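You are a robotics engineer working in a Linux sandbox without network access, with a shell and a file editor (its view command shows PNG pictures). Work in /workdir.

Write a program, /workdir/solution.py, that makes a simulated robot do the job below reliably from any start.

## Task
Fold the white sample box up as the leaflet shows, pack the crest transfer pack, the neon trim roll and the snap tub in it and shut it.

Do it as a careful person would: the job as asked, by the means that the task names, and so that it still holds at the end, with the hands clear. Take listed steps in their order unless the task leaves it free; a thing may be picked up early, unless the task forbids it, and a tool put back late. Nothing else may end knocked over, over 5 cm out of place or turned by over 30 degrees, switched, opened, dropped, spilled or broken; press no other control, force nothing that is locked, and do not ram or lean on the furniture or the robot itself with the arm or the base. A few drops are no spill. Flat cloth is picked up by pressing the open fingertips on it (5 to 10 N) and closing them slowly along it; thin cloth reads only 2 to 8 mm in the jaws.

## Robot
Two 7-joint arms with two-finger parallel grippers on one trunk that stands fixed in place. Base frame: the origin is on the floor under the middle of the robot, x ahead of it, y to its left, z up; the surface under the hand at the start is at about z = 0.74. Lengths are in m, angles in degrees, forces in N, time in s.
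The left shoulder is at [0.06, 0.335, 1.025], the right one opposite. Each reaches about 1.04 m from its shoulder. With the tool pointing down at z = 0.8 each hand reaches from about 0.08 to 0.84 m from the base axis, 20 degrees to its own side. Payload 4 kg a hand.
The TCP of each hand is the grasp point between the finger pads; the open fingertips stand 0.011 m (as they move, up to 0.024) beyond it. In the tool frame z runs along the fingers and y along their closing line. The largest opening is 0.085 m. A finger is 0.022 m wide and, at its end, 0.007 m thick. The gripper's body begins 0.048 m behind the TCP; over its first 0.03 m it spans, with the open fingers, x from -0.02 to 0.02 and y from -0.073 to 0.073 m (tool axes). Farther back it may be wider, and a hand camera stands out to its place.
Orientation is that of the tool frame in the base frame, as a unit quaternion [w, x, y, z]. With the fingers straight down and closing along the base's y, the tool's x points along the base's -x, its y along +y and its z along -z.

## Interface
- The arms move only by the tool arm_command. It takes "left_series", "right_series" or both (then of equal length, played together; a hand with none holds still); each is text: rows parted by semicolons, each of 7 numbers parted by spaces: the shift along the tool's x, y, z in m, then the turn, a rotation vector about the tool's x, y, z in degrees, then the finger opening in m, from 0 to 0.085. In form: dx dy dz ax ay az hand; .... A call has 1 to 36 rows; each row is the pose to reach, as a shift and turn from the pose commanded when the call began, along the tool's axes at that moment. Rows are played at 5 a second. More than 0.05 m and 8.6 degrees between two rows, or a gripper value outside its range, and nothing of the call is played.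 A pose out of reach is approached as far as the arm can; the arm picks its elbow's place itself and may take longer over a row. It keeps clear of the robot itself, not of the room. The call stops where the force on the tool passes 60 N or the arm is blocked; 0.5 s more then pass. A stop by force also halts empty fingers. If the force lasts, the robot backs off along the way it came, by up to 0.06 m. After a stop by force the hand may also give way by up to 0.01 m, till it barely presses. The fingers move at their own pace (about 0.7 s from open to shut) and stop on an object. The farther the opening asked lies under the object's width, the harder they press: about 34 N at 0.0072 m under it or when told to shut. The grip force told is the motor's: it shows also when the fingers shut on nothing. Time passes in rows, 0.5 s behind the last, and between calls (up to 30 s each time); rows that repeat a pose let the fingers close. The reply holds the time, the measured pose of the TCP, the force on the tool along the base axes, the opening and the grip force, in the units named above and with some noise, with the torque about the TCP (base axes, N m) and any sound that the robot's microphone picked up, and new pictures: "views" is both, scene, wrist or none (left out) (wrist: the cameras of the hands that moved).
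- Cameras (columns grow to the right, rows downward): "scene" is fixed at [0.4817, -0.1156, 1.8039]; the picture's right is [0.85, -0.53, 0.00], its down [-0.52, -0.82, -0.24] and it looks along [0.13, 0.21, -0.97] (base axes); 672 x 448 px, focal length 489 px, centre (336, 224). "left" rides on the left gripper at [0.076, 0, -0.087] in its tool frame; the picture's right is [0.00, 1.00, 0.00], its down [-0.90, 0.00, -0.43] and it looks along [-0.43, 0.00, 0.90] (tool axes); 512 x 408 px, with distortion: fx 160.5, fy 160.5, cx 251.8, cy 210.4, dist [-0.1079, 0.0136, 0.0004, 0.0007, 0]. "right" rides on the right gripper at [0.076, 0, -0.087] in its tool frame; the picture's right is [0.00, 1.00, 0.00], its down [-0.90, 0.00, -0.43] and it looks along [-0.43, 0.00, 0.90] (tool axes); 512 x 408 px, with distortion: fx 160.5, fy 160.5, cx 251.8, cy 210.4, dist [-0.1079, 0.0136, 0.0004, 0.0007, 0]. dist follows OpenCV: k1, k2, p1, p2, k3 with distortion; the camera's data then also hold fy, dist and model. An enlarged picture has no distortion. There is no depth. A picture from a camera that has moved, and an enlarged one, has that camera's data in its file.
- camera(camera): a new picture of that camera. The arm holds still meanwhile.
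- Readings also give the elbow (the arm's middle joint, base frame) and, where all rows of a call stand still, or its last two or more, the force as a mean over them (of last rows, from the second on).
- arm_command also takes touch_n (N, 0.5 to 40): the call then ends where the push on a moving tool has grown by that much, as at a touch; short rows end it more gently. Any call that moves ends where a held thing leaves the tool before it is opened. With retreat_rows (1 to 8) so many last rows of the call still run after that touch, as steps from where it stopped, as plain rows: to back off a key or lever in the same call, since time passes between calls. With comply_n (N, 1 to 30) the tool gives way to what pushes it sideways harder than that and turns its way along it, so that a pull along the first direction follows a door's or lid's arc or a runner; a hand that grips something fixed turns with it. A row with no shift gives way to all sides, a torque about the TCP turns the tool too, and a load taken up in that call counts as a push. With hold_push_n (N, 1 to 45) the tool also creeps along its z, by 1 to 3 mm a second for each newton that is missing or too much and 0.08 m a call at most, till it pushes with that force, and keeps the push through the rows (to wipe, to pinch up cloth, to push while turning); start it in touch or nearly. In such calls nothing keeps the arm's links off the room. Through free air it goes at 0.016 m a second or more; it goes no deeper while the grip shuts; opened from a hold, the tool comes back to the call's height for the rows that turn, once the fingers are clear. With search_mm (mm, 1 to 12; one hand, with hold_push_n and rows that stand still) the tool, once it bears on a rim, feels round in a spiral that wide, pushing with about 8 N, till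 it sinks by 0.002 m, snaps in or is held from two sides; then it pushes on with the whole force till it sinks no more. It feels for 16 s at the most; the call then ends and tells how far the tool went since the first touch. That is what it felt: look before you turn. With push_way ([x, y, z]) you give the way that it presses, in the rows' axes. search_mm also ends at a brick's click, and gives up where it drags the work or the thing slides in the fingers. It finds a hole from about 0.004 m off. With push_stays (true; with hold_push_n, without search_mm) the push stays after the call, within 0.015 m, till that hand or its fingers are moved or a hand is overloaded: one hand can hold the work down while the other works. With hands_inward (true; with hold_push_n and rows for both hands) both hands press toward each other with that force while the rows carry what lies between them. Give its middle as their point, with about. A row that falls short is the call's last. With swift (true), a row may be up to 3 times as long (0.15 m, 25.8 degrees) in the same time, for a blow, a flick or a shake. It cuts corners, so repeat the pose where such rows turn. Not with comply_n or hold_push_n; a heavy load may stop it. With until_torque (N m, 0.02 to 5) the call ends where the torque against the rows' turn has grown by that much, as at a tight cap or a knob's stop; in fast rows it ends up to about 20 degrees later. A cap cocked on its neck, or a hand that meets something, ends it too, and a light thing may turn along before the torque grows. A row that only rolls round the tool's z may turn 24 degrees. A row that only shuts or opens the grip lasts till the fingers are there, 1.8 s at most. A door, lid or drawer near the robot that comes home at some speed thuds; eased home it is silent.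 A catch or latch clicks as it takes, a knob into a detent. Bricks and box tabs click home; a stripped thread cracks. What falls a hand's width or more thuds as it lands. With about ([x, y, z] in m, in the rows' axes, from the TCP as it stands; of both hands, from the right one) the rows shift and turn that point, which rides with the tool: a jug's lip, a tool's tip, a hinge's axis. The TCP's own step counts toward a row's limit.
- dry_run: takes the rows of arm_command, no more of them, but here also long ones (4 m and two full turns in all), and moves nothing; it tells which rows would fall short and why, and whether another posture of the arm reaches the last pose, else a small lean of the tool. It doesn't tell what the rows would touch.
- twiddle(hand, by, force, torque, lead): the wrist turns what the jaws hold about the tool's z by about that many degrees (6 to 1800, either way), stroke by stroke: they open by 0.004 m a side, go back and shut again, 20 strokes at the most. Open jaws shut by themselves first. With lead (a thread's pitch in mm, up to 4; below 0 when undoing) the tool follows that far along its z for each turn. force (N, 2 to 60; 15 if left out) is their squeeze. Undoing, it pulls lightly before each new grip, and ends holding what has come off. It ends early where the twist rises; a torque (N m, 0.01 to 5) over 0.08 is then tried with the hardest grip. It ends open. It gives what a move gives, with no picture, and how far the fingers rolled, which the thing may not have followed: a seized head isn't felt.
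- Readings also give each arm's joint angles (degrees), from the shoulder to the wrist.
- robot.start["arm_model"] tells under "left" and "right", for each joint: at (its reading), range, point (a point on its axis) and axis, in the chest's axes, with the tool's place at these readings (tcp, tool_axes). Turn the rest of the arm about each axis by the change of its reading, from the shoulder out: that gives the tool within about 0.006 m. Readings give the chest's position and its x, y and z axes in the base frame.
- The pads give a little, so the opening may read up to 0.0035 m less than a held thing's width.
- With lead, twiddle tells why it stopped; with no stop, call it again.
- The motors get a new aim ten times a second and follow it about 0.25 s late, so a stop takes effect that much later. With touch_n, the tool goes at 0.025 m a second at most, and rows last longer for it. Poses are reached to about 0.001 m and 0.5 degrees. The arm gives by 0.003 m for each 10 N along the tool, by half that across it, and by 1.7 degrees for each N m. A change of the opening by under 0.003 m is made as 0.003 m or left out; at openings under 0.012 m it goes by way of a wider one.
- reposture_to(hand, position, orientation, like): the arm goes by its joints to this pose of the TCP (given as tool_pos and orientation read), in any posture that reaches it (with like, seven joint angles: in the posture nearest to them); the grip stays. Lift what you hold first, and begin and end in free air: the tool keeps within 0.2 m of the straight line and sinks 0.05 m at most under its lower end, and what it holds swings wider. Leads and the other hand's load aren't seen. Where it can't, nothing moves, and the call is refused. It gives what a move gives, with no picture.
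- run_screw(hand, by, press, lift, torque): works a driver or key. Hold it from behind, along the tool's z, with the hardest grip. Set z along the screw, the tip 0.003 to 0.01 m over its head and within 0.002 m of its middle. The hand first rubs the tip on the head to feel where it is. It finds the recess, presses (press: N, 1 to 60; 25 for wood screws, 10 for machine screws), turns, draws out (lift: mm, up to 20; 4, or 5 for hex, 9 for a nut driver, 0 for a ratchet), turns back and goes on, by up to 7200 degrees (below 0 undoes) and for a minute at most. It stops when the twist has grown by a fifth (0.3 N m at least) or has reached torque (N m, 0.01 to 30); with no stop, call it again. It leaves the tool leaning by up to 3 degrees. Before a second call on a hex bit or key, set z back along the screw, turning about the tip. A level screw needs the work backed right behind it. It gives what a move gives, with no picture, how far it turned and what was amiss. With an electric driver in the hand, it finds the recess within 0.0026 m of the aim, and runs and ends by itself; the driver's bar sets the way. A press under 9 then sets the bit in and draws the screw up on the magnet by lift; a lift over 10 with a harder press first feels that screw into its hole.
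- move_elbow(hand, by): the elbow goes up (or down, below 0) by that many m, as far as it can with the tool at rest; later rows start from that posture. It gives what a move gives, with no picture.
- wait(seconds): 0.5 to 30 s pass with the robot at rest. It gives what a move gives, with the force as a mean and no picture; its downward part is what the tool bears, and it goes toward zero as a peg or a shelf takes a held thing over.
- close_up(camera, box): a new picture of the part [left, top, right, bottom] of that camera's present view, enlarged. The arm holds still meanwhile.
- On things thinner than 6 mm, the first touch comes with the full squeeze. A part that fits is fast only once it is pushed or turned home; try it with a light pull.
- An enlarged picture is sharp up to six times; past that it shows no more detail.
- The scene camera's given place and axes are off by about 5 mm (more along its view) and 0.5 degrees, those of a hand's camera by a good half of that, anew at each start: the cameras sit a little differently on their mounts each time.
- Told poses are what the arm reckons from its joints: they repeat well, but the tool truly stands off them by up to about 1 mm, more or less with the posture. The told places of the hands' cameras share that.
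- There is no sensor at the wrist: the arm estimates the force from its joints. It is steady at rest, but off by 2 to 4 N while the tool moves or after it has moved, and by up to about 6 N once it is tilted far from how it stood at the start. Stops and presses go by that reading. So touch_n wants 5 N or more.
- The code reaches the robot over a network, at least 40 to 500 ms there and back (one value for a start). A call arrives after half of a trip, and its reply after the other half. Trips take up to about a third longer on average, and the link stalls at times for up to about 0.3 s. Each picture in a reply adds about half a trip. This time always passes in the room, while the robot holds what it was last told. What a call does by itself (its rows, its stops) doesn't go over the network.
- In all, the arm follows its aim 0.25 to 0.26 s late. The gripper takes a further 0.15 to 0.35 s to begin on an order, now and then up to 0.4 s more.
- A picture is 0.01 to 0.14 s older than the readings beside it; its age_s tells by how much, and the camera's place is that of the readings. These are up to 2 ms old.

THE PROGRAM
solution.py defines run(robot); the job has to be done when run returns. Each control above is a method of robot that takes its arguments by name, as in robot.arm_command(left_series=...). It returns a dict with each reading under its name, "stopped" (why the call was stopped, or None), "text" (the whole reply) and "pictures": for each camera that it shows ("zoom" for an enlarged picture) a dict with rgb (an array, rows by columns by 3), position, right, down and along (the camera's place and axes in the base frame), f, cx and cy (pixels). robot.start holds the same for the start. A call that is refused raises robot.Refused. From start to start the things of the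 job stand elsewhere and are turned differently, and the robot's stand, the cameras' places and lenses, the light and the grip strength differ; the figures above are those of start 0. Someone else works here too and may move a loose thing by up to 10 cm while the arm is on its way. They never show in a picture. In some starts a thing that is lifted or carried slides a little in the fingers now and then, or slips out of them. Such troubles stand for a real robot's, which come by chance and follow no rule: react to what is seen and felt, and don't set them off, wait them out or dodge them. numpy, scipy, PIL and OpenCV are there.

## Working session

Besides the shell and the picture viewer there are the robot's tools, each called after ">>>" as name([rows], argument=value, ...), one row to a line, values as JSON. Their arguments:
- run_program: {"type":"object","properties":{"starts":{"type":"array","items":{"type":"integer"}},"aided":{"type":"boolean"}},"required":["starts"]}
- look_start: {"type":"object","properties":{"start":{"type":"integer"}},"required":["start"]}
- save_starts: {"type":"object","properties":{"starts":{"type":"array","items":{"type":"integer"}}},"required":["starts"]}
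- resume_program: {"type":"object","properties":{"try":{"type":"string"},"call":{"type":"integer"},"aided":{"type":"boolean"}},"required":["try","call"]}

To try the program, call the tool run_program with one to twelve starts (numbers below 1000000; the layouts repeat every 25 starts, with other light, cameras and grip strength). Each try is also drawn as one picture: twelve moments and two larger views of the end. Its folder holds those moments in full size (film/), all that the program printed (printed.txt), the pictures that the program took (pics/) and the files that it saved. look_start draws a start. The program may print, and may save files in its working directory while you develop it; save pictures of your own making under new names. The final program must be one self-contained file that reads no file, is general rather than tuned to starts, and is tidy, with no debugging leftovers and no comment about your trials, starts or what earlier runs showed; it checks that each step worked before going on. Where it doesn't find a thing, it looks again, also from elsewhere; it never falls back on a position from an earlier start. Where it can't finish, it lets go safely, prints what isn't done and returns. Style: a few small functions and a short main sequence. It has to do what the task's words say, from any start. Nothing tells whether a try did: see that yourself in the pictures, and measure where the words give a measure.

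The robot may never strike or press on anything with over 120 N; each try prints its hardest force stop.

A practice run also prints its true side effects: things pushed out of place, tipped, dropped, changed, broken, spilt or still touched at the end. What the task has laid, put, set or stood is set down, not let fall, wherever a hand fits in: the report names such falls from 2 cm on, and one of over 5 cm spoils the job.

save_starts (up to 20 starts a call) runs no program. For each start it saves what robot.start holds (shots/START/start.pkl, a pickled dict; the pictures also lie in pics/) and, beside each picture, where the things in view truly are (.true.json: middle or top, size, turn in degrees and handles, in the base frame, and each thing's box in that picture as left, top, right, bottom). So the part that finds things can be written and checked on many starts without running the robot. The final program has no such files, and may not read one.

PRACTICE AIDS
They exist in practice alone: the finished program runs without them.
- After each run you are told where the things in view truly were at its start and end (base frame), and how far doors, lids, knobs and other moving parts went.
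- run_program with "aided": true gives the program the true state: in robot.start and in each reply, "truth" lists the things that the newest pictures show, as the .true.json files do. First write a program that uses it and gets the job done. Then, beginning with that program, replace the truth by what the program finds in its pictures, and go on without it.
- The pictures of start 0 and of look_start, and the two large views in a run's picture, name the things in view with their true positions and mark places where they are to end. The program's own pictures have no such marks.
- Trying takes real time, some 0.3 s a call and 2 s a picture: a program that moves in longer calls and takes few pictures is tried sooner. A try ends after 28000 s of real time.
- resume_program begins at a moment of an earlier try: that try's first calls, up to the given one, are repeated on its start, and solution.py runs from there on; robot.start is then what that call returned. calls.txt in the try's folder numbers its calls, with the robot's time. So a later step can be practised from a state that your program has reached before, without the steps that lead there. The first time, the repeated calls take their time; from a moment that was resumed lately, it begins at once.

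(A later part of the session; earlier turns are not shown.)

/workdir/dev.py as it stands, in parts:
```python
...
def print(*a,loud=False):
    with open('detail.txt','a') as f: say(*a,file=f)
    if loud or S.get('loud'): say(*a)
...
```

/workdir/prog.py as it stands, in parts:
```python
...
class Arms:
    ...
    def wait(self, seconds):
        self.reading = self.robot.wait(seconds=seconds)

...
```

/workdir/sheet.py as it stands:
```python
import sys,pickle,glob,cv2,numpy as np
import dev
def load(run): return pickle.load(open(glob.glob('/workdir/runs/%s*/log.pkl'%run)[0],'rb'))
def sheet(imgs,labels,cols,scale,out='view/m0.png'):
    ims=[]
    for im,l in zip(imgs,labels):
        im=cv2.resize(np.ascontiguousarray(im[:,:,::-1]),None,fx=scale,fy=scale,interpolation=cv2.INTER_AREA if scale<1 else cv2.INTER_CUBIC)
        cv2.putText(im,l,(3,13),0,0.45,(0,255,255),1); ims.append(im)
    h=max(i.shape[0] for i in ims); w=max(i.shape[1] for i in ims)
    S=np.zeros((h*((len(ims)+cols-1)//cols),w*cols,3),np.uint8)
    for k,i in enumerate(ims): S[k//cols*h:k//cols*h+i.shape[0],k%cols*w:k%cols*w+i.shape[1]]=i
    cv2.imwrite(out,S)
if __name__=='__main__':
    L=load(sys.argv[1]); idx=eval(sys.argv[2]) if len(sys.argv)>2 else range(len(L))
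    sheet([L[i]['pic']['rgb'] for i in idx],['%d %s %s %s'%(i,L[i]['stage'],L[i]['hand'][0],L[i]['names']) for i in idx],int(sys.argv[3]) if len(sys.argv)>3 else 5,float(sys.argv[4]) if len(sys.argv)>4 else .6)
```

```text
truly, at the start (base frame, m): white sample box middle [0.585, -0.057, 0.741], turned -16.0 degrees; crest transfer pack middle [0.613, 0.393, 0.751], turned 71.0 degrees; white sample box inside top [0.586, -0.055, 0.743], turned -16.0 degrees; neon trim roll middle [0.778, -0.242, 0.752], turned 158.0 degrees; snap tub middle [0.736, -0.333, 0.755], turned 55.0 degrees; white sample box left lid wing middle [0.548, 0.172, 0.741], turned to 0.0 degrees (shut 90.0, open 0.0); white sample box inner wall middle [0.54, -0.21, 0.741], turned to 0.0 degrees (shut 90.0, open 0.0); white sample box left back ear middle [0.509, 0.075, 0.741], turned to 0.0 degrees (shut 90.0, open 0.0); white sample box wall top middle [0.548, -0.185, 0.741], turned to -0.0 degrees (shut 90.0, open 0.0); white sample box lid middle [0.643, 0.141, 0.741], turned to 0.0 degrees (shut 90.0, open 0.0); white sample box left front ear middle [0.449, -0.129, 0.741], turned to -0.0 degrees (shut 90.0, open 0.0); white sample box lid flap middle [0.671, 0.233, 0.741], turned to 0.0 degrees (shut 90.0, open 0.0); white sample box front wall middle [0.555, -0.158, 0.741], turned to -0.0 degrees (shut 90.0, open 0.0); white sample box back wall middle [0.615, 0.045, 0.741], turned to -0.0 degrees (shut 90.0, open 0.0); white sample box right front ear middle [0.661, -0.191, 0.741], turned to -0.0 degrees (shut 90.0, open 0.0); white sample box left side middle [0.479, -0.026, 0.741], turned to 0.0 degrees (shut 90.0, open 0.0)
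truly, at the end (base frame, m): white sample box middle [0.558, -0.057, 0.741], turned 1.0 degrees; white sample box inside top [0.558, -0.056, 0.743], turned 1.0 degrees; white sample box wall top middle [0.559, -0.136, 0.789], turned to 92.2 degrees (shut 90.0, open 0.0); white sample box front wall middle [0.559, -0.139, 0.766], turned to 89.4 degrees (shut 90.0, open 0.0); white sample box inner wall middle [0.559, -0.132, 0.766], turned to 87.0 degrees (shut 90.0, open 0.0); white sample box lid flap middle [0.559, -0.128, 0.77], turned to 87.0 degrees (shut 90.0, open 0.0); white sample box lid middle [0.558, -0.05, 0.79], turned to 92.6 degrees (shut 90.0, open 0.0); white sample box right lid wing middle [0.64, -0.052, 0.771], turned to 91.2 degrees (shut 90.0, open 0.0); white sample box left side middle [0.471, -0.059, 0.766], turned to 89.5 degrees (shut 90.0, open 0.0); white sample box right side middle [0.645, -0.056, 0.766], turned to 89.5 degrees (shut 90.0, open 0.0); white sample box back wall middle [0.557, 0.025, 0.766], turned to 87.4 degrees (shut 90.0, open 0.0); white sample box right back ear middle [0.616, 0.022, 0.766], turned to 89.4 degrees (shut 90.0, open 0.0)
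truly, parts that move: white sample box left lid wing turns from 90 (shut) to 0 (open) degrees: 0 at the start, 0 to 156 on the way, 92.1 at the end; white sample box inner wall turns from 90 (shut) to 0 (open) degrees: 0 at the start, 0 to 108.3 on the way, 87 at the end; white sample box left back ear turns from 90 (shut) to 0 (open) degrees: 0 at the start, -27.9 to 150 on the way, 89.4 at the end; white sample box wall top turns from 90 (shut) to 0 (open) degrees: -0 at the start, -0 to 97.6 on the way, 92.2 at the end; white sample box lid turns from 90 (shut) to 0 (open) degrees: 0 at the start, 0 to 92.6 on the way, 92.6 at the end; white sample box left front ear turns from 90 (shut) to 0 (open) degrees: -0 at the start, -27.9 to 156.7 on the way, 89.6 at the end; white sample box lid flap turns from 90 (shut) to 0 (open) degrees: 0 at the start, 0 to 100.6 on the way, 87 at the end; white sample box front wall turns from 90 (shut) to 0 (open) degrees: -0 at the start, -0 to 90.6 on the way, 89.4 at the end
DONE t=640

start 35: the program ran to its end; ended at 672 s after 270 calls; force stops 0; side effects: none; picture: runs/074_start35/film.png
truly, at the start (base frame, m): white sample box middle [0.619, 0.033, 0.741], turned 32.0 degrees; crest transfer pack middle [0.704, 0.32, 0.751], turned -79.0 degrees; white sample box inside top [0.618, 0.034, 0.743], turned 32.0 degrees; neon trim roll middle [0.689, -0.322, 0.752], turned 8.0 degrees; snap tub middle [0.715, -0.228, 0.755], turned 155.0 degrees; white sample box lid middle [0.509, 0.208, 0.741], turned to -0.0 degrees (shut 90.0, open 0.0); white sample box back wall middle [0.563, 0.122, 0.741], turned to -0.0 degrees (shut 90.0, open 0.0); white sample box left lid wing middle [0.422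, 0.157, 0.741], turned to 0.0 degrees (shut 90.0, open 0.0); white sample box lid flap middle [0.458, 0.289, 0.741], turned to 0.0 degrees (shut 90.0, open 0.0); white sample box right lid wing middle [0.593, 0.264, 0.741], turned to 0.0 degrees (shut 90.0, open 0.0); white sample box left back ear middle [0.469, 0.063, 0.741], turned to 0.0 degrees (shut 90.0, open 0.0); white sample box right back ear middle [0.656, 0.181, 0.741], turned to 0.0 degrees (shut 90.0, open 0.0); white sample box left side middle [0.525, -0.026, 0.741], turned to 0.0 degrees (shut 90.0, open 0.0); white sample box right side middle [0.713, 0.092, 0.741], turned to -0.0 degrees (shut 90.0, open 0.0); white sample box front wall middle [0.675, -0.057, 0.741], turned to -0.0 degrees (shut 90.0, open 0.0); white sample box left front ear middle [0.582, -0.117, 0.741], turned to -0.0 degrees (shut 90.0, open 0.0)
truly, at the end (base frame, m): white sample box wall top middle [0.556, -0.137, 0.79], turned to 89.8 degrees (shut 90.0, open 0.0); white sample box front wall middle [0.556, -0.141, 0.766], turned to 89.4 degrees (shut 90.0, open 0.0); white sample box lid flap middle [0.556, -0.129, 0.774], turned to 88.1 degrees (shut 90.0, open 0.0); white sample box lid middle [0.556, -0.051, 0.791], turned to 91.2 degrees (shut 90.0, open 0.0); white sample box right lid wing middle [0.637, -0.055, 0.773], turned to 90.5 degrees (shut 90.0, open 0.0); white sample box right side middle [0.642, -0.059, 0.766], turned to 89.2 degrees (shut 90.0, open 0.0); white sample box left side middle [0.469, -0.059, 0.766], turned to 89.2 degrees (shut 90.0, open 0.0); white sample box back wall middle [0.555, 0.024, 0.766], turned to 87.2 degrees (shut 90.0, open 0.0); white sample box right back ear middle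 [0.615, 0.02, 0.766], turned to 89.4 degrees (shut 90.0, open 0.0)
truly, parts that move: white sample box lid turns from 90 (shut) to 0 (open) degrees: -0 at the start, -0 to 91.2 on the way, 91.2 at the end; white sample box back wall turns from 90 (shut) to 0 (open) degrees: -0 at the start, -0 to 90.5 on the way, 87.2 at the end; white sample box left lid wing turns from 90 (shut) to 0 (open) degrees: 0 at the start, 0 to 154.8 on the way, 91.3 at the end; white sample box lid flap turns from 90 (shut) to 0 (open) degrees: 0 at the start, 0 to 103 on the way, 88.1 at the end; white sample box right lid wing turns from 90 (shut) to 0 (open) degrees: 0 at the start, 0 to 153.3 on the way, 90.5 at the end; white sample box left back ear turns from 90 (shut) to 0 (open) degrees: 0 at the start, -27.9 to 151 on the way, 89.4 at the end; white sample box right back ear turns from 90 (shut) to 0 (open) degrees: 0 at the start, -23.9 to 148.6 on the way, 89.4 at the end; white sample box left side turns from 90 (shut) to 0 (open) degrees: 0 at the start, 0 to 146.4 on the way, 89.2 at the end
DONE t=672

start 26: the program ran to its end; ended at 579 s after 259 calls; force stops 0; side effects: none; picture: runs/074_start26/film.png
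truly, at the start (base frame, m): white sample box middle [0.644, -0.083, 0.741], turned -9.0 degrees; crest transfer pack middle [0.708, 0.399, 0.751], turned -19.0 degrees; white sample box inside top [0.644, -0.082, 0.743], turned -9.0 degrees; neon trim roll middle [0.573, -0.354, 0.752], turned 98.0 degrees; snap tub middle [0.631, -0.435, 0.755], turned 90.0 degrees; white sample box inner wall middle [0.619, -0.242, 0.741], turned to 0.0 degrees (shut 90.0, open 0.0); white sample box wall top middle [0.623, -0.215, 0.741], turned to -0.0 degrees (shut 90.0, open 0.0); white sample box left front ear middle [0.518, -0.172, 0.741], turned to -0.0 degrees (shut 90.0, open 0.0); white sample box front wall middle [0.628, -0.188, 0.741], turned to -0.0 degrees (shut 90.0, open 0.0); white sample box left lid wing middle [0.577, 0.139, 0.741], turned to 0.0 degrees (shut 90.0, open 0.0); white sample box left back ear middle [0.551, 0.038, 0.741], turned to 0.0 degrees (shut 90.0, open 0.0); white sample box right front ear middle [0.736, -0.207, 0.741], turned to -0.0 degrees (shut 90.0, open 0.0); white sample box left side middle [0.535, -0.066, 0.741], turned to 0.0 degrees (shut 90.0, open 0.0); white sample box lid middle [0.676, 0.12, 0.741], turned to 0.0 degrees (shut 90.0, open 0.0); white sample box back wall middle [0.66, 0.021, 0.741], turned to -0.0 degrees (shut 90.0, open 0.0); white sample box right side middle [0.753, -0.101, 0.741], turned to 0.0 degrees (shut 90.0, open 0.0)
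truly, at the end (base frame, m): white sample box middle [0.558, -0.041, 0.741], turned -1.0 degrees; white sample box wall top middle [0.556, -0.12, 0.79], turned to 89.9 degrees (shut 90.0, open 0.0); white sample box front wall middle [0.556, -0.123, 0.766], turned to 89.4 degrees (shut 90.0, open 0.0); white sample box lid flap middle [0.556, -0.112, 0.772], turned to 87.6 degrees (shut 90.0, open 0.0); white sample box lid middle [0.558, -0.034, 0.791], turned to 91.8 degrees (shut 90.0, open 0.0); white sample box right lid wing middle [0.64, -0.039, 0.772], turned to 89.1 degrees (shut 90.0, open 0.0); white sample box left lid wing middle [0.476, -0.036, 0.772], turned to 91.2 degrees (shut 90.0, open 0.0); white sample box right side middle [0.644, -0.043, 0.766], turned to 89.2 degrees (shut 90.0, open 0.0); white sample box left side middle [0.471, -0.04, 0.766], turned to 89.2 degrees (shut 90.0, open 0.0); white sample box back wall middle [0.559, 0.041, 0.766], turned to 87.3 degrees (shut 90.0, open 0.0); white sample box right back ear middle [0.619, 0.036, 0.766], turned to 89.4 degrees (shut 90.0, open 0.0)
truly, parts that move: white sample box inner wall turns from 90 (shut) to 0 (open) degrees: 0 at the start, 0 to 108.8 on the way, 89.3 at the end; white sample box wall top turns from 90 (shut) to 0 (open) degrees: -0 at the start, -0 to 97.2 on the way, 89.9 at the end; white sample box left front ear turns from 90 (shut) to 0 (open) degrees: -0 at the start, -27.9 to 154.8 on the way, 89.6 at the end; white sample box front wall turns from 90 (shut) to 0 (open) degrees: -0 at the start, -0 to 90.6 on the way, 89.4 at the end; white sample box left lid wing turns from 90 (shut) to 0 (open) degrees: 0 at the start, 0 to 155 on the way, 91.2 at the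 end; white sample box left back ear turns from 90 (shut) to 0 (open) degrees: 0 at the start, -27.9 to 151.9 on the way, 89.4 at the end; white sample box right front ear turns from 90 (shut) to 0 (open) degrees: -0 at the start, -26.7 to 152.5 on the way, 89.6 at the end; white sample box left side turns from 90 (shut) to 0 (open) degrees: 0 at the start, 0 to 146.6 on the way, 89.2 at the end
DONE t=579

start 27: the program ran to its end; ended at 608 s after 271 calls; force stops 0; side effects: none; picture: runs/074_start27/film.png
truly, at the start (base frame, m): white sample box middle [0.657, -0.123, 0.741], turned 9.0 degrees; crest transfer pack middle [0.693, 0.358, 0.751], turned 170.0 degrees; white sample box inside top [0.657, -0.121, 0.743], turned 9.0 degrees; neon trim roll middle [0.57, -0.357, 0.752], turned 67.0 degrees; snap tub middle [0.668, -0.386, 0.755], turned -66.0 degrees; white sample box left lid wing middle [0.524, 0.067, 0.741], turned to 0.0 degrees (shut 90.0, open 0.0); white sample box lid flap middle [0.608, 0.175, 0.741], turned to 0.0 degrees (shut 90.0, open 0.0); white sample box lid middle [0.624, 0.081, 0.741], turned to 0.0 degrees (shut 90.0, open 0.0); white sample box left back ear middle [0.531, -0.037, 0.741], turned to 0.0 degrees (shut 90.0, open 0.0); white sample box back wall middle [0.64, -0.019, 0.741], turned to -0.0 degrees (shut 90.0, open 0.0); white sample box right lid wing middle [0.722, 0.1, 0.741], turned to 0.0 degrees (shut 90.0, open 0.0); white sample box left front ear middle [0.565, -0.247, 0.741], turned to -0.0 degrees (shut 90.0, open 0.0); white sample box right back ear middle [0.749, -0.001, 0.741], turned to 0.0 degrees (shut 90.0, open 0.0); white sample box left side middle [0.548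, -0.141, 0.741], turned to 0.0 degrees (shut 90.0, open 0.0); white sample box inner wall middle [0.683, -0.281, 0.741], turned to 0.0 degrees (shut 90.0, open 0.0); white sample box wall top middle [0.678, -0.254, 0.741], turned to -0.0 degrees (shut 90.0, open 0.0)
truly, at the end (base frame, m): white sample box middle [0.553, -0.048, 0.741], turned 3.0 degrees; white sample box wall top middle [0.557, -0.126, 0.79], turned to 90.5 degrees (shut 90.0, open 0.0); white sample box front wall middle [0.557, -0.13, 0.766], turned to 89.4 degrees (shut 90.0, open 0.0); white sample box lid flap middle [0.557, -0.118, 0.773], turned to 87.8 degrees (shut 90.0, open 0.0); white sample box lid middle [0.553, -0.041, 0.791], turned to 91.6 degrees (shut 90.0, open 0.0); white sample box left lid wing middle [0.472, -0.048, 0.773], turned to 92.9 degrees (shut 90.0, open 0.0); white sample box right lid wing middle [0.635, -0.04, 0.773], turned to 90.6 degrees (shut 90.0, open 0.0); white sample box left side middle [0.467, -0.052, 0.766], turned to 89.3 degrees (shut 90.0, open 0.0); white sample box right side middle [0.64, -0.044, 0.766], turned to 89.3 degrees (shut 90.0, open 0.0); white sample box back wall middle [0.549, 0.035, 0.766], turned to 87.3 degrees (shut 90.0, open 0.0); white sample box right back ear middle [0.609, 0.034, 0.766], turned to 89.4 degrees (shut 90.0, open 0.0)
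truly, parts that move: white sample box left lid wing turns from 90 (shut) to 0 (open) degrees: 0 at the start, -0.6 to 157.4 on the way, 92.9 at the end; white sample box lid flap turns from 90 (shut) to 0 (open) degrees: 0 at the start, 0 to 100.8 on the way, 87.8 at the end; white sample box lid turns from 90 (shut) to 0 (open) degrees: 0 at the start, 0 to 91.6 on the way, 91.6 at the end; white sample box left back ear turns from 90 (shut) to 0 (open) degrees: 0 at the start, -27.9 to 150.4 on the way, 89.4 at the end; white sample box back wall turns from 90 (shut) to 0 (open) degrees: -0 at the start, -0.3 to 90.5 on the way, 87.3 at the end; white sample box right lid wing turns from 90 (shut) to 0 (open) degrees: 0 at the start, 0 to 153.5 on the way, 90.6 at the end; white sample box left front ear turns from 90 (shut) to 0 (open) degrees: -0 at the start, -27.9 to 154.7 on the way, 89.6 at the end; white sample box right back ear turns from 90 (shut) to 0 (open) degrees: 0 at the start, -25 to 151.2 on the way, 89.4 at the end
DONE t=608

start 28: the program ran to its end; ended at 676 s after 300 calls; force stops 0; side effects: none; picture: runs/074_start28/film.png
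truly, at the start (base frame, m): white sample box middle [0.624, -0.032, 0.741], turned -10.0 degrees; crest transfer pack middle [0.802, 0.441, 0.751], turned -87.0 degrees; white sample box inside top [0.624, -0.03, 0.743], turned -10.0 degrees; neon trim roll middle [0.698, -0.383, 0.752], turned -7.0 degrees; snap tub middle [0.505, -0.323, 0.755], turned -106.0 degrees; white sample box left lid wing middle [0.56, 0.192, 0.741], turned to 0.0 degrees (shut 90.0, open 0.0); white sample box left back ear middle [0.532, 0.091, 0.741], turned to 0.0 degrees (shut 90.0, open 0.0); white sample box lid middle [0.658, 0.172, 0.741], turned to 0.0 degrees (shut 90.0, open 0.0); white sample box back wall middle [0.641, 0.073, 0.741], turned to -0.0 degrees (shut 90.0, open 0.0); white sample box lid flap middle [0.674, 0.266, 0.741], turned to 0.0 degrees (shut 90.0, open 0.0); white sample box left side middle [0.514, -0.013, 0.741], turned to 0.0 degrees (shut 90.0, open 0.0); white sample box right lid wing middle [0.758, 0.158, 0.741], turned to 0.0 degrees (shut 90.0, open 0.0); white sample box inner wall middle [0.597, -0.189, 0.741], turned to 0.0 degrees (shut 90.0, open 0.0); white sample box right back ear middle [0.75, 0.054, 0.741], turned to 0.0 degrees (shut 90.0, open 0.0); white sample box wall top middle [0.601, -0.163, 0.741], turned to -0.0 degrees (shut 90.0, open 0.0); white sample box left front ear middle [0.497, -0.119, 0.741], turned to -0.0 degrees (shut 90.0, open 0.0)
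truly, at the end (base frame, m): white sample box middle [0.55, -0.057, 0.741], turned 1.0 degrees; white sample box wall top middle [0.55, -0.135, 0.789], turned to 93.1 degrees (shut 90.0, open 0.0); white sample box front wall middle [0.551, -0.139, 0.766], turned to 89.4 degrees (shut 90.0, open 0.0); white sample box lid flap middle [0.55, -0.127, 0.772], turned to 87.6 degrees (shut 90.0, open 0.0); white sample box lid middle [0.549, -0.05, 0.791], turned to 91.9 degrees (shut 90.0, open 0.0); white sample box left lid wing middle [0.468, -0.054, 0.772], turned to 92.5 degrees (shut 90.0, open 0.0); white sample box right lid wing middle [0.631, -0.052, 0.772], turned to 90.7 degrees (shut 90.0, open 0.0); white sample box left side middle [0.463, -0.058, 0.766], turned to 89.6 degrees (shut 90.0, open 0.0); white sample box right side middle [0.636, -0.056, 0.766], turned to 89.6 degrees (shut 90.0, open 0.0); white sample box back wall middle [0.549, 0.026, 0.766], turned to 87.3 degrees (shut 90.0, open 0.0); white sample box right back ear middle [0.608, 0.022, 0.766], turned to 89.4 degrees (shut 90.0, open 0.0)
truly, parts that move: white sample box left lid wing turns from 90 (shut) to 0 (open) degrees: 0 at the start, -0.2 to 157 on the way, 92.5 at the end; white sample box left back ear turns from 90 (shut) to 0 (open) degrees: 0 at the start, -31.3 to 152.3 on the way, 89.4 at the end; white sample box lid turns from 90 (shut) to 0 (open) degrees: 0 at the start, 0 to 91.9 on the way, 91.9 at the end; white sample box back wall turns from 90 (shut) to 0 (open) degrees: -0 at the start, -0.1 to 90.5 on the way, 87.3 at the end; white sample box lid flap turns from 90 (shut) to 0 (open) degrees: 0 at the start, 0 to 101.9 on the way, 87.6 at the end;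 white sample box left side turns from 90 (shut) to 0 (open) degrees: 0 at the start, -1.4 to 147.5 on the way, 89.6 at the end; white sample box right lid wing turns from 90 (shut) to 0 (open) degrees: 0 at the start, 0 to 153.8 on the way, 90.7 at the end; white sample box inner wall turns from 90 (shut) to 0 (open) degrees: 0 at the start, 0 to 108.4 on the way, 86 at the end
DONE t=676

start 29: the program ran to its end; ended at 641 s after 266 calls; force stops 0; side effects: none; picture: runs/074_start29/film.png
truly, at the start (base frame, m): white sample box middle [0.623, -0.027, 0.741], turned -3.0 degrees; crest transfer pack middle [0.646, 0.374, 0.751], turned 122.0 degrees; white sample box inside top [0.623, -0.025, 0.743], turned -3.0 degrees; neon trim roll middle [0.701, -0.276, 0.752], turned -178.0 degrees; snap tub middle [0.622, -0.385, 0.755], turned 4.0 degrees; white sample box left lid wing middle [0.535, 0.188, 0.741], turned to 0.0 degrees (shut 90.0, open 0.0); white sample box left back ear middle [0.519, 0.085, 0.741], turned to 0.0 degrees (shut 90.0, open 0.0); white sample box lid middle [0.635, 0.179, 0.741], turned to 0.0 degrees (shut 90.0, open 0.0); white sample box left front ear middle [0.506, -0.127, 0.741], turned to -0.0 degrees (shut 90.0, open 0.0); white sample box inner wall middle [0.613, -0.186, 0.741], turned to 0.0 degrees (shut 90.0, open 0.0); white sample box lid flap middle [0.641, 0.275, 0.741], turned to 0.0 degrees (shut 90.0, open 0.0); white sample box wall top middle [0.615, -0.16, 0.741], turned to -0.0 degrees (shut 90.0, open 0.0); white sample box back wall middle [0.629, 0.079, 0.741], turned to -0.0 degrees (shut 90.0, open 0.0); white sample box front wall middle [0.617, -0.132, 0.741], turned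 to -0.0 degrees (shut 90.0, open 0.0); white sample box left side middle [0.512, -0.02, 0.741], turned to 0.0 degrees (shut 90.0, open 0.0); white sample box right lid wing middle [0.735, 0.176, 0.741], turned to 0.0 degrees (shut 90.0, open 0.0)
truly, at the end (base frame, m): white sample box middle [0.547, -0.057, 0.741], turned -1.0 degrees; white sample box wall top middle [0.545, -0.135, 0.789], turned to 94.2 degrees (shut 90.0, open 0.0); white sample box front wall middle [0.545, -0.138, 0.766], turned to 89.4 degrees (shut 90.0, open 0.0); white sample box lid flap middle [0.545, -0.127, 0.772], turned to 87.6 degrees (shut 90.0, open 0.0); white sample box inner wall middle [0.545, -0.131, 0.765], turned to 85.0 degrees (shut 90.0, open 0.0); white sample box lid middle [0.547, -0.049, 0.791], turned to 91.8 degrees (shut 90.0, open 0.0); white sample box right lid wing middle [0.628, -0.055, 0.772], turned to 92.1 degrees (shut 90.0, open 0.0); white sample box left lid wing middle [0.466, -0.051, 0.772], turned to 93.9 degrees (shut 90.0, open 0.0); white sample box right side middle [0.633, -0.059, 0.766], turned to 89.7 degrees (shut 90.0, open 0.0); white sample box left side middle [0.46, -0.055, 0.766], turned to 89.7 degrees (shut 90.0, open 0.0); white sample box back wall middle [0.549, 0.026, 0.766], turned to 87.3 degrees (shut 90.0, open 0.0); white sample box right back ear middle [0.608, 0.02, 0.766], turned to 89.4 degrees (shut 90.0, open 0.0); leaflet middle [0.953, 0.117, 0.873], turned -76.0 degrees
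truly, parts that move: white sample box left lid wing turns from 90 (shut) to 0 (open) degrees: 0 at the start, -0.1 to 158.9 on the way, 93.9 at the end; white sample box left back ear turns from 90 (shut) to 0 (open) degrees: 0 at the start, -27.9 to 150.4 on the way, 89.4 at the end; white sample box lid turns from 90 (shut) to 0 (open) degrees: 0 at the start, 0 to 91.8 on the way, 91.8 at the end; white sample box left front ear turns from 90 (shut) to 0 (open) degrees: -0 at the start, -27.9 to 157.5 on the way, 89.6 at the end; white sample box inner wall turns from 90 (shut) to 0 (open) degrees: 0 at the start, 0 to 107.7 on the way, 85 at the end; white sample box lid flap turns from 90 (shut) to 0 (open) degrees: 0 at the start, 0 to 103.2 on the way, 87.6 at the end; white sample box wall top turns from 90 (shut) to 0 (open) degrees: -0 at the start, -0 to 97.6 on the way, 94.2 at the end; white sample box back wall turns from 90 (shut) to 0 (open) degrees: -0 at the start, -0.1 to 90.5 on the way, 87.3 at the end
DONE t=641

start 33: the program ran to its end; ended at 705 s after 312 calls; force stops 0; side effects: none; picture: runs/074_start33/film.png
truly, at the start (base frame, m): white sample box middle [0.666, 0.034, 0.741], turned 8.0 degrees; crest transfer pack middle [0.814, 0.363, 0.751], turned -126.0 degrees; white sample box inside top [0.666, 0.036, 0.743], turned 8.0 degrees; neon trim roll middle [0.779, -0.227, 0.752], turned 66.0 degrees; snap tub middle [0.548, -0.215, 0.755], turned 140.0 degrees; white sample box left front ear middle [0.571, -0.087, 0.741], turned to -0.0 degrees (shut 90.0, open 0.0); white sample box inner wall middle [0.688, -0.124, 0.741], turned to 0.0 degrees (shut 90.0, open 0.0); white sample box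 wall top middle [0.684, -0.098, 0.741], turned to -0.0 degrees (shut 90.0, open 0.0); white sample box front wall middle [0.68, -0.071, 0.741], turned to -0.0 degrees (shut 90.0, open 0.0); white sample box left side middle [0.556, 0.019, 0.741], turned to 0.0 degrees (shut 90.0, open 0.0); white sample box left back ear middle [0.542, 0.123, 0.741], turned to 0.0 degrees (shut 90.0, open 0.0); white sample box left lid wing middle [0.538, 0.228, 0.741], turned to 0.0 degrees (shut 90.0, open 0.0); white sample box back wall middle [0.652, 0.139, 0.741], turned to -0.0 degrees (shut 90.0, open 0.0); white sample box lid middle [0.638, 0.239, 0.741], turned to 0.0 degrees (shut 90.0, open 0.0); white sample box right front ear middle [0.79, -0.057, 0.741], turned to -0.0 degrees (shut 90.0, open 0.0); white sample box lid flap middle [0.625, 0.334, 0.741], turned to 0.0 degrees (shut 90.0, open 0.0)
truly, at the end (base frame, m): white sample box middle [0.556, -0.062, 0.741], turned 1.0 degrees; white sample box wall top middle [0.556, -0.14, 0.789], turned to 91.0 degrees (shut 90.0, open 0.0); white sample box front wall middle [0.556, -0.143, 0.766], turned to 89.4 degrees (shut 90.0, open 0.0); white sample box lid flap middle [0.556, -0.132, 0.774], turned to 88.0 degrees (shut 90.0, open 0.0); white sample box inner wall middle [0.556, -0.136, 0.766], turned to 88.1 degrees (shut 90.0, open 0.0); white sample box lid middle [0.555, -0.054, 0.791], turned to 91.4 degrees (shut 90.0, open 0.0); white sample box right lid wing middle [0.637, -0.057, 0.773], turned to 91.8 degrees (shut 90.0, open 0.0); white sample box right side middle [0.642, -0.061, 0.766], turned to 89.3 degrees (shut 90.0, open 0.0); white sample box left side middle [0.469, -0.062, 0.766],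 turned to 89.3 degrees (shut 90.0, open 0.0); white sample box back wall middle [0.555, 0.021, 0.766], turned to 87.3 degrees (shut 90.0, open 0.0); white sample box right back ear middle [0.615, 0.017, 0.766], turned to 89.4 degrees (shut 90.0, open 0.0)
truly, parts that move: white sample box left front ear turns from 90 (shut) to 0 (open) degrees: -0 at the start, -31.9 to 156.3 on the way, 89.6 at the end; white sample box inner wall turns from 90 (shut) to 0 (open) degrees: 0 at the start, 0 to 108.5 on the way, 88.1 at the end; white sample box wall top turns from 90 (shut) to 0 (open) degrees: -0 at the start, -0 to 96.4 on the way, 91 at the end; white sample box front wall turns from 90 (shut) to 0 (open) degrees: -0 at the start, -0 to 90.6 on the way, 89.4 at the end; white sample box left side turns from 90 (shut) to 0 (open) degrees: 0 at the start, -0.2 to 147.7 on the way, 89.3 at the end; white sample box left back ear turns from 90 (shut) to 0 (open) degrees: 0 at the start, -31.9 to 150.4 on the way, 89.4 at the end; white sample box left lid wing turns from 90 (shut) to 0 (open) degrees: 0 at the start, 0 to 158.1 on the way, 93.2 at the end; white sample box back wall turns from 90 (shut) to 0 (open) degrees: -0 at the start, -0.2 to 90.5 on the way, 87.3 at the end
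DONE t=705

start 38: the program ran to its end; ended at 591 s after 247 calls; force stops 0; side effects: none; picture: runs/074_start38/film.png
truly, at the start (base frame, m): white sample box middle [0.614, -0.073, 0.741], turned 20.0 degrees; crest transfer pack middle [0.612, 0.337, 0.751], turned 166.0 degrees; white sample box inside top [0.614, -0.071, 0.743], turned 20.0 degrees; neon trim roll middle [0.753, -0.322, 0.752], turned 47.0 degrees; snap tub middle [0.895, -0.268, 0.755], turned -104.0 degrees; white sample box left front ear middle [0.548, -0.212, 0.741], turned to -0.0 degrees (shut 90.0, open 0.0); white sample box left side middle [0.511, -0.111, 0.741], turned to 0.0 degrees (shut 90.0, open 0.0); white sample box inner wall middle [0.67, -0.223, 0.741], turned to 0.0 degrees (shut 90.0, open 0.0); white sample box wall top middle [0.66, -0.198, 0.741], turned to -0.0 degrees (shut 90.0, open 0.0); white sample box front wall middle [0.651, -0.172, 0.741], turned to -0.0 degrees (shut 90.0, open 0.0); white sample box left lid wing middle [0.448, 0.089, 0.741], turned to 0.0 degrees (shut 90.0, open 0.0); white sample box lid flap middle [0.51, 0.211, 0.741], turned to 0.0 degrees (shut 90.0, open 0.0); white sample box lid middle [0.543, 0.121, 0.741], turned to -0.0 degrees (shut 90.0, open 0.0); white sample box left back ear middle [0.474, -0.012, 0.741], turned to 0.0 degrees (shut 90.0, open 0.0); white sample box right front ear middle [0.755, -0.135, 0.741], turned to -0.0 degrees (shut 90.0, open 0.0); white sample box back wall middle [0.578, 0.026, 0.741], turned to -0.0 degrees (shut 90.0, open 0.0)
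truly, at the end (base frame, m): white sample box middle [0.56, -0.086, 0.741], turned 1.0 degrees; crest transfer pack middle [0.521, -0.085, 0.754], turned 0.0 degrees; white sample box inside top [0.559, -0.084, 0.743], turned 1.0 degrees; neon trim roll middle [0.753, -0.32, 0.752], turned 46.0 degrees; snap tub middle [0.895, -0.268, 0.755], turned -104.0 degrees; white sample box lid flap middle [0.557, 0.15, 0.89], turned to 50.5 degrees (shut 90.0, open 0.0); white sample box lid middle [0.558, 0.093, 0.82], turned to 4.1 degrees (shut 90.0, open 0.0); white sample box left lid wing middle [0.477, 0.082, 0.836], turned to 94.5 degrees (shut 90.0, open 0.0); white sample box right lid wing middle [0.639, 0.084, 0.836], turned to 92.1 degrees (shut 90.0, open 0.0); white sample box wall top middle [0.56, -0.164, 0.79], turned to 90.3 degrees (shut 90.0, open 0.0); white sample box front wall middle [0.56, -0.167, 0.766], turned to 89.4 degrees (shut 90.0, open 0.0); white sample box inner wall middle [0.56, -0.16, 0.766], turned to 88.8 degrees (shut 90.0, open 0.0); white sample box right side middle [0.646, -0.085, 0.766], turned to 89.3 degrees (shut 90.0, open 0.0); white sample box back wall middle [0.559, 0.015, 0.756], turned to 36.6 degrees (shut 90.0, open 0.0); white sample box left back ear middle [0.499, -0.007, 0.766], turned to 89.0 degrees (shut 90.0, open 0.0); white sample box right back ear middle [0.619, -0.006, 0.766], turned to 88.8 degrees (shut 90.0, open 0.0)
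truly, parts that move: white sample box left front ear turns from 90 (shut) to 0 (open) degrees: -0 at the start, -27.9 to 156.4 on the way, 89.6 at the end; white sample box left side turns from 90 (shut) to 0 (open) degrees: 0 at the start, 0 to 146.3 on the way, 89.3 at the end; white sample box inner wall turns from 90 (shut) to 0 (open) degrees: 0 at the start, 0 to 109.5 on the way, 88.8 at the end; white sample box wall top turns from 90 (shut) to 0 (open) degrees: -0 at the start, -0 to 97.4 on the way, 90.3 at the end; white sample box front wall turns from 90 (shut) to 0 (open) degrees: -0 at the start, -0 to 90.7 on the way, 89.4 at the end; white sample box left lid wing turns from 90 (shut) to 0 (open) degrees: 0 at the start, 0 to 159.3 on the way, 94.5 at the end; white sample box lid flap turns from 90 (shut) to 0 (open) degrees: 0 at the start, 0 to 94.4 on the way, 50.5 at the end; white sample box lid turns from 90 (shut) to 0 (open) degrees: -0 at the start, -0.1 to 16.6 on the way, 4.1 at the end
FAILED t=591 ['pack_all:1207', 'pack:1124'] Failed('the neon trim roll could not be packed')

start 40: the program ran to its end; ended at 718 s after 331 calls; force stops 0; side effects: none; picture: runs/074_start40/film.png
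truly, at the start (base frame, m): white sample box middle [0.634, -0.111, 0.741], turned 31.0 degrees; crest transfer pack middle [0.607, 0.28, 0.751], turned -124.0 degrees; white sample box inside top [0.633, -0.109, 0.743], turned 31.0 degrees; neon trim roll middle [0.532, -0.331, 0.752], turned 18.0 degrees; snap tub middle [0.818, -0.237, 0.755], turned 179.0 degrees; white sample box left lid wing middle [0.441, 0.019, 0.741], turned to 0.0 degrees (shut 90.0, open 0.0); white sample box lid flap middle [0.48, 0.15, 0.741], turned to 0.0 degrees (shut 90.0, open 0.0); white sample box lid middle [0.529, 0.067, 0.741], turned to -0.0 degrees (shut 90.0, open 0.0); white sample box left back ear middle [0.485, -0.076, 0.741], turned to 0.0 degrees (shut 90.0, open 0.0); white sample box back wall middle [0.58, -0.02, 0.741], turned to -0.0 degrees (shut 90.0, open 0.0); white sample box right lid wing middle [0.614, 0.121, 0.741], turned to 0.0 degrees (shut 90.0, open 0.0); white sample box left front ear middle [0.593, -0.259, 0.741], turned to -0.0 degrees (shut 90.0, open 0.0); white sample box left side middle [0.538, -0.167, 0.741], turned to 0.0 degrees (shut 90.0, open 0.0); white sample box right back ear middle [0.675, 0.036, 0.741], turned to 0.0 degrees (shut 90.0, open 0.0); white sample box front wall middle [0.687, -0.202, 0.741], turned to -0.0 degrees (shut 90.0, open 0.0); white sample box wall top middle [0.701, -0.225, 0.741], turned to -0.0 degrees (shut 90.0, open 0.0)
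truly, at the end (base frame, m): white sample box wall top middle [0.56, -0.137, 0.789], turned to 91.8 degrees (shut 90.0, open 0.0); white sample box front wall middle [0.56, -0.14, 0.766], turned to 89.4 degrees (shut 90.0, open 0.0); white sample box lid flap middle [0.559, -0.129, 0.772], turned to 87.5 degrees (shut 90.0, open 0.0); white sample box inner wall middle [0.559, -0.133, 0.766], turned to 87.3 degrees (shut 90.0, open 0.0); white sample box lid middle [0.556, -0.051, 0.79], turned to 91.9 degrees (shut 90.0, open 0.0); white sample box left lid wing middle [0.476, -0.058, 0.772], turned to 93.0 degrees (shut 90.0, open 0.0); white sample box right lid wing middle [0.638, -0.052, 0.772], turned to 91.2 degrees (shut 90.0, open 0.0); white sample box left side middle [0.47, -0.062, 0.766], turned to 89.4 degrees (shut 90.0, open 0.0); white sample box right side middle [0.643, -0.055, 0.766], turned to 89.4 degrees (shut 90.0, open 0.0); white sample box back wall middle [0.554, 0.024, 0.766], turned to 87.3 degrees (shut 90.0, open 0.0); white sample box right back ear middle [0.614, 0.022, 0.766], turned to 89.4 degrees (shut 90.0, open 0.0)
truly, parts that move: white sample box left lid wing turns from 90 (shut) to 0 (open) degrees: 0 at the start, 0 to 157.8 on the way, 93 at the end; white sample box lid flap turns from 90 (shut) to 0 (open) degrees: 0 at the start, 0 to 101.6 on the way, 87.5 at the end; white sample box lid turns from 90 (shut) to 0 (open) degrees: -0 at the start, -0 to 91.9 on the way, 91.9 at the end; white sample box left back ear turns from 90 (shut) to 0 (open) degrees: 0 at the start, -30.4 to 151.4 on the way, 89.4 at the end; white sample box back wall turns from 90 (shut) to 0 (open) degrees: -0 at the start, -0.2 to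 90.5 on the way, 87.3 at the end; white sample box right lid wing turns from 90 (shut) to 0 (open) degrees: 0 at the start, 0 to 154.5 on the way, 91.2 at the end; white sample box left front ear turns from 90 (shut) to 0 (open) degrees: -0 at the start, -30.5 to 159.3 on the way, 89.6 at the end; white sample box left side turns from 90 (shut) to 0 (open) degrees: 0 at the start, -0.1 to 147.3 on the way, 89.4 at the end
DONE t=718
```

```bash
cd /workdir && python3 summ.py 074
```

```text
074_start26 table=29 cameras=34 blank=19 sides=62 ears=83 wall=78 edges=89 lid=38 all=80 lid=62
    outlines ['-85.5', '-85.5']
074_start27 table=28 cameras=34 blank=40 sides=64 ears=86 wall=82 edges=89 lid=37 all=81 lid=62
    outlines ['-88.5', '-87.0']
074_start28 table=30 cameras=38 blank=55 sides=65 ears=88 wall=86 edges=94 lid=42 all=102 lid=70
    t=332.8 ['roll_front_wall'] stopped in row 24 (right hand): the held thing left the tool; the comm
    t=640.1 ['tuck_flap'] stopped in row 4 (left hand): the held thing left the tool; the comman
    t=641.0 ['tuck_flap'] stopped in row 1 (left hand): the held thing left the tool; the comman
    outlines ['-87.5', '-86.0']
074_start29 table=31 cameras=39 blank=22 sides=66 ears=92 wall=85 edges=98 lid=42 all=94 lid=68
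    seen t=205 l n=140 551.4,-50.8,-0.5 err 0.4,2.2,0.5
    seen t=225 l n=145 551.3,-50.6,-0.4 err 0.3,2.4,0.6 *fbe 93/90
    t=306.7 ['roll_front_wall'] stopped in row 3 (right hand): the held thing left the tool; the comma
    seen t=337 l n=143 549.8,-51.6,-0.5 err 0.8,2.4,0.5
    seen t=402 l n=73 551.0,-50.6,-0.6 err 1.0,2.4,0.4 *nwg 94/94
    outlines ['-87.0', '-84.0']
074_start33 table=30 cameras=38 blank=61 sides=66 ears=90 wall=88 edges=97 lid=41 all=120 lid=68
    t=341.9 ['roll_front_wall'] stopped in row 23 (right hand): the held thing left the tool; the comm
    outlines ['-87.5', '-85.5']
074_start35 table=30 cameras=41 blank=40 sides=67 ears=93 wall=89 edges=100 lid=42 all=94 lid=70
    seen t=73 r n=196 616.4,33.3,32.4 err -2.6,0.3,0.4
    seen t=92 r n=199 569.3,-72.9,0.5 err -2.7,0.1,0.5
    seen t=107 r n=194 558.7,-54.2,0.2 err -2.3,-0.2,0.2
    seen t=277 r n=115 556.5,-54.1,0.1 err -2.5,-0.1,0.1
    outlines ['-86.0', '-84.5']
074_start38 table=30 cameras=37 blank=20 sides=64 ears=89 wall=89 edges=93 lid=40
    t=297.7 ['roll_front_wall'] stopped in row 3 (right hand): the held thing left the tool; the comma
    seen t=394 l n=74 562.2,-83.0,1.2 err 2.2,1.0,0.2 *nwg 94/94
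    FAILED t=591 ['pack_all:1207', 'pack:1124'] Failed('the neon trim roll could not be packed')
    outlines []
074_start39 table=30 cameras=38 blank=36 sides=65 ears=89 wall=85 edges=96 lid=41 all=117 lid=68
    outlines ['-86.5', '-86.0']
074_start40 table=30 cameras=37 blank=82 sides=65 ears=88 wall=84 edges=93 lid=40 all=126 lid=68
    t=357.3 ['roll_front_wall'] stopped in row 24 (right hand): the held thing left the tool; the comm
    t=588.7 ['deliver'] stopped in row 7 (right hand): the held thing left the tool; the comma
    t=602.5 ['deliver'] stopped in row 4 (right hand): the held thing left the tool; the comma
    t=679.0 ['move_both'] stopped in row 2 (left hand): the held thing left the tool; the comman
    t=686.0 ['tuck_flap'] stopped in row 3 (left hand): the held thing left the tool; the comman
    outlines ['-87.5', '-85.0']
074_start41 table=29 cameras=35 blank=55 sides=64 ears=86 wall=81 edges=91 lid=39 all=87 lid=66
    t=323.1 ['roll_front_wall'] stopped in row 3 (right hand): the held thing left the tool; the comma
    t=603.9 ['tuck_flap'] stopped in row 3 (left hand): the held thing left the tool; the comman
    outlines ['-87.0', '-85.0']
074_start42 table=28 cameras=34 blank=31 sides=61 ears=85 wall=81 edges=89 lid=39 all=102 lid=64
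    outlines ['-86.5', '-84.0']
074_start43 table=30 cameras=36 blank=34 sides=64 ears=87 wall=87 edges=93 lid=38 all=100 lid=65
    t=305.3 ['roll_front_wall'] stopped in row 13 (right hand): the held thing left the tool; the comm
    t=308.7 ['roll_front_wall'] stopped in row 12 (right hand): the held thing left the tool; the comm
    outlines ['-73.5', '-84.0']
```

```bash
cd /workdir; sed -n '/pack_all/,$p' runs/074_start38/detail.txt | cut -c1-150; tail -32 runs/074_start38/trace.txt | cut -c1-150; sed -n '/pack_all/,/shut_lid/p' runs/074_start40/detail.txt | cut -c1-130
```

```text
== pack_all t=462.0
   pack t=473 [612.6 337.3] 76 err [0.6 0.3] 0
   pack t=475 [612.6 337.3] 76 err [0.6 0.3] 0
   t=494.4 ['deliver'] stopped in row 5 (left hand): the force on the tool changed by as much 
   TRUE MOVE crest transfer pack [612. 337. 751.] -> [521. -85. 754.] tilt 0
   pack t=497 [519.9 -83.4] 90 err [-1.1  1.6] 0
   RESYNC t=502 left [1.7 0.2 0.3] 0.5
   t=504.9 ['close_in']  ['right hand out of reach, approached as far as the arm can: row 7 (row 7: joint 4 at its end (1 is at the shoulder); short b
   roll t=507 [ 751.2 -320.8] 0 err [-1.8  1.2] 
   roll t=508 [ 751.2 -320.8] 0 err [-1.8  1.2] 
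   roll t=523 [ 751.2 -320.1] 0 err [-1.8  0.9] 
   roll t=534 [ 751.2 -320.1] 0 err [-1.8  0.9] 
   roll t=548 [ 751.2 -319.4] 0 err [-1.8  1.6] 
   roll t=563 [ 751.2 -318.7] 0 err [-1.8  1.3] 
   roll t=577 [ 751.2 -318.7] 0 err [-1.8  1.3] 
FAILED t=591 ['pack_all:1207', 'pack:1124'] Failed('the neon trim roll could not be packed')
t=482.1 ['pick']   
t=490.1 ['deliver']   
t=492.6 ['deliver']   
t=494.4 ['deliver']  stopped in row 5 (left hand): the force on the tool changed by as much as was asked; the commanded pose now lies on the row's lin
t=496.7 ['let_go']   
t=501.9 ['stand_by']   
t=504.9 ['close_in']   ['right hand out of reach, approached as far as the arm can: row 7 (row 7: joint 4 at its end (1 is at the shoulder); short by 
t=506.7 ['close_in']   
t=508.5 ['close_in']   
t=512.4 ['pick']   
t=519.0 ['pick']   
t=521.9 ['let_go']   
t=523.2 ['close_in']   
t=527.1 ['pick']   
t=529.3 ['pick']   
t=532.2 ['let_go']   
t=533.5 ['close_in']   
t=537.4 ['pick']   
t=544.0 ['pick']   
t=546.9 ['let_go']   
t=548.2 ['close_in']   
t=552.1 ['pick']   
t=558.8 ['pick']   
t=561.6 ['let_go']   
t=562.9 ['close_in']   
t=566.8 ['pick']   
t=573.5 ['pick']   
t=576.2 ['let_go']   
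t=577.4 ['close_in']   
t=581.4 ['pick']   
t=588.0 ['pick']   
t=590.7 ['let_go']   
== pack_all t=519.3
   pack t=530 [604.6 369.3] 146 err [-0.4 -0.7] -0
   TRUE MOVE crest transfer pack [605. 370. 751.] -> [518. -56. 754.] tilt 0
   pack t=547 [518.5 -56.1] 92 err [ 0.5 -0.1] -0
   roll t=555 [ 559.9 -364.8] 0 err [-1.1  0.2] 
   TRUE MOVE neon trim roll [ 561. -365.  752.] -> [594. -79. 755.] tilt 0
   roll t=570 [594.  -76.8] 0 err [0.  2.2] 
   RESYNC t=578 right [ 0.1  0.4 -2.1] 0.3
   tub t=578 [ 818.  -236.1] 0 err [0.  0.9] 
   tub t=580 [ 818.  -236.8] 0 err [0.  0.2] 
   t=588.7 ['deliver'] stopped in row 7 (right hand): the held thing left the tool; the comma 
   TRUE MOVE snap tub [ 818. -237.  755.] -> [ 768. -231.  755.] tilt 0
   tub t=593 [ 768.6 -230.7] 0 err [0.6 0.3] 
   tub t=595 [ 768.6 -231.4] 0 err [ 0.6 -0.4] 
   t=602.5 ['deliver'] stopped in row 4 (right hand): the held thing left the tool; the comma 
   TRUE MOVE snap tub [ 768. -231.  755.] -> [ 786. -237.  755.] tilt 0
   tub t=606 [ 786.  -236.8] 0 err [0.  0.2] 
   tub t=608 [ 786.  -236.8] 0 err [0.  0.2] 
   TRUE MOVE snap tub [ 786. -237.  755.] -> [ 725. -230.  755.] tilt 0
   tub t=623 [ 725.3 -230. ] 0 err [0.3 0. ] 
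   tub t=625 [ 725.3 -230.2] 0 err [ 0.3 -0.2] 
   TRUE MOVE snap tub [ 725. -230.  755.] -> [594. -19. 758.] tilt 0
   tub t=640 [594.  -18.7] 0 err [0.  0.3] 
== shut_lid t=645.2
```

```bash
cd /workdir && grep -E " 5(0[0-9]|1[0-9]|2[0-3])\.[0-9] s" runs/074_start38/calls.txt; python3 sheet.py 074_start38 "[-7,-6,-5,-1]" 4 0.8; grep -A3 "'pick'" runs/074_start40/trace.txt | cut -c1-40 | sed -n '1,200p' | tr '\n' ' '
```

```text
207 501.9 s arm_command
208 504.9 s arm_command
209 506.7 s arm_command
210 506.8 s camera
211 507.1 s camera
212 508.5 s arm_command
213 508.6 s camera
214 508.9 s camera
215 512.4 s arm_command
216 519.0 s arm_command
217 521.9 s arm_command
218 523.2 s arm_command
219 523.3 s camera
220 523.6 s camera
t=76.3 ['pick']    t=78.8 ['pick']    t=80.8 ['deliver']    t=82.5 ['deliver']    t=85.2 ['let_go']    -- t=98.7 ['pick']    t=100.9 ['pick']    t=102.6 ['deliver']    t=104.3 ['deliver']    t=106.9 ['let_go']    -- t=533.9 ['pick']    t=536.1 ['pick']    t=542.8 ['deliver']    t=544.5 ['deliver']    t=547.1 ['let_go']    -- t=558.9 ['pick']    t=561.1 ['pick']    t=565.3 ['deliver']    t=567.0 ['deliver']    t=569.7 ['let_go']    -- t=584.1 ['pick']    t=586.8 ['pick']    t=588.7 ['deliver']  stopped in row 7 (r t=591.0 ['let_go']    t=592.7 ['close_in']    -- t=598.7 ['pick']    t=601.0 ['pick']    t=602.5 ['deliver'] r e[ 5.5 -0.5 22. ]  t=604.8 ['let_go']    t=606.0 ['close_in']    -- t=612.6 ['pick']    t=614.9 ['pick']    t=616.9 ['deliver']    t=618.6 ['deliver']    t=621.4 ['let_go']    -- t=628.6 ['pick']    t=631.3 ['pick']    t=635.7 ['deliver']    t=637.3 ['deliver']    t=640.1 ['let_go']    
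```

View /workdir/view/m0.png

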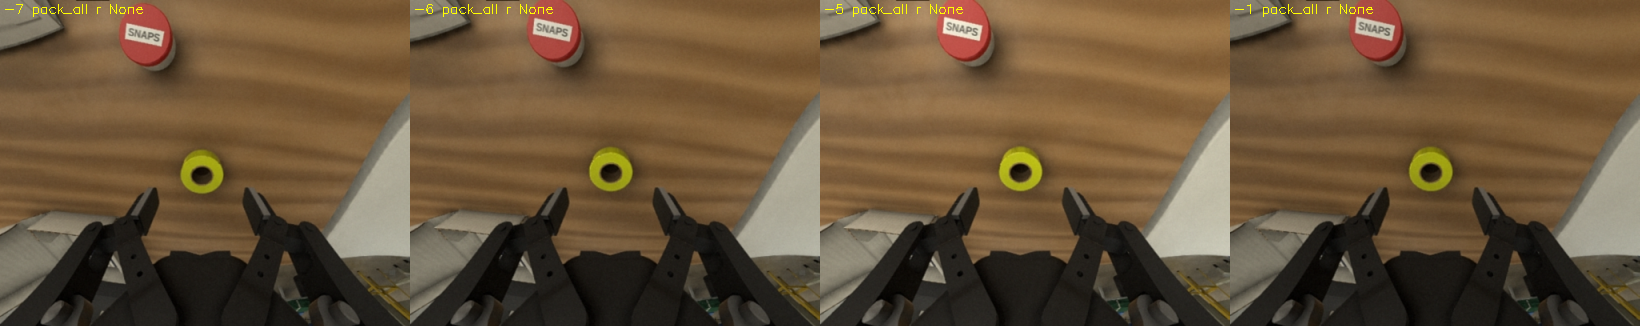

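```bash
cd /workdir && cat > solution.py <<'EOF'
def run(robot):
    def show(tag,r): print(tag,'t=%.1f'%r['time'],r['right_gripper_width'],r['right_grip_force'],r['right_tool_pos'],r['right_contact_force'],r['stopped'],[l for l in r['text'].split('\n') if not l.startswith(('left_','right_','time','chest'))])
    show('start',robot.start)
    for k in range(2): show('wait',robot.wait(seconds=0.5))
    for w in (0.047,0.082,0.047,0.082,0.044):
        show(w,robot.arm_command(right_series='; '.join(['0 0 0 0 0 0 %f'%w]*6)))
EOF
```

```text
(no output)
```

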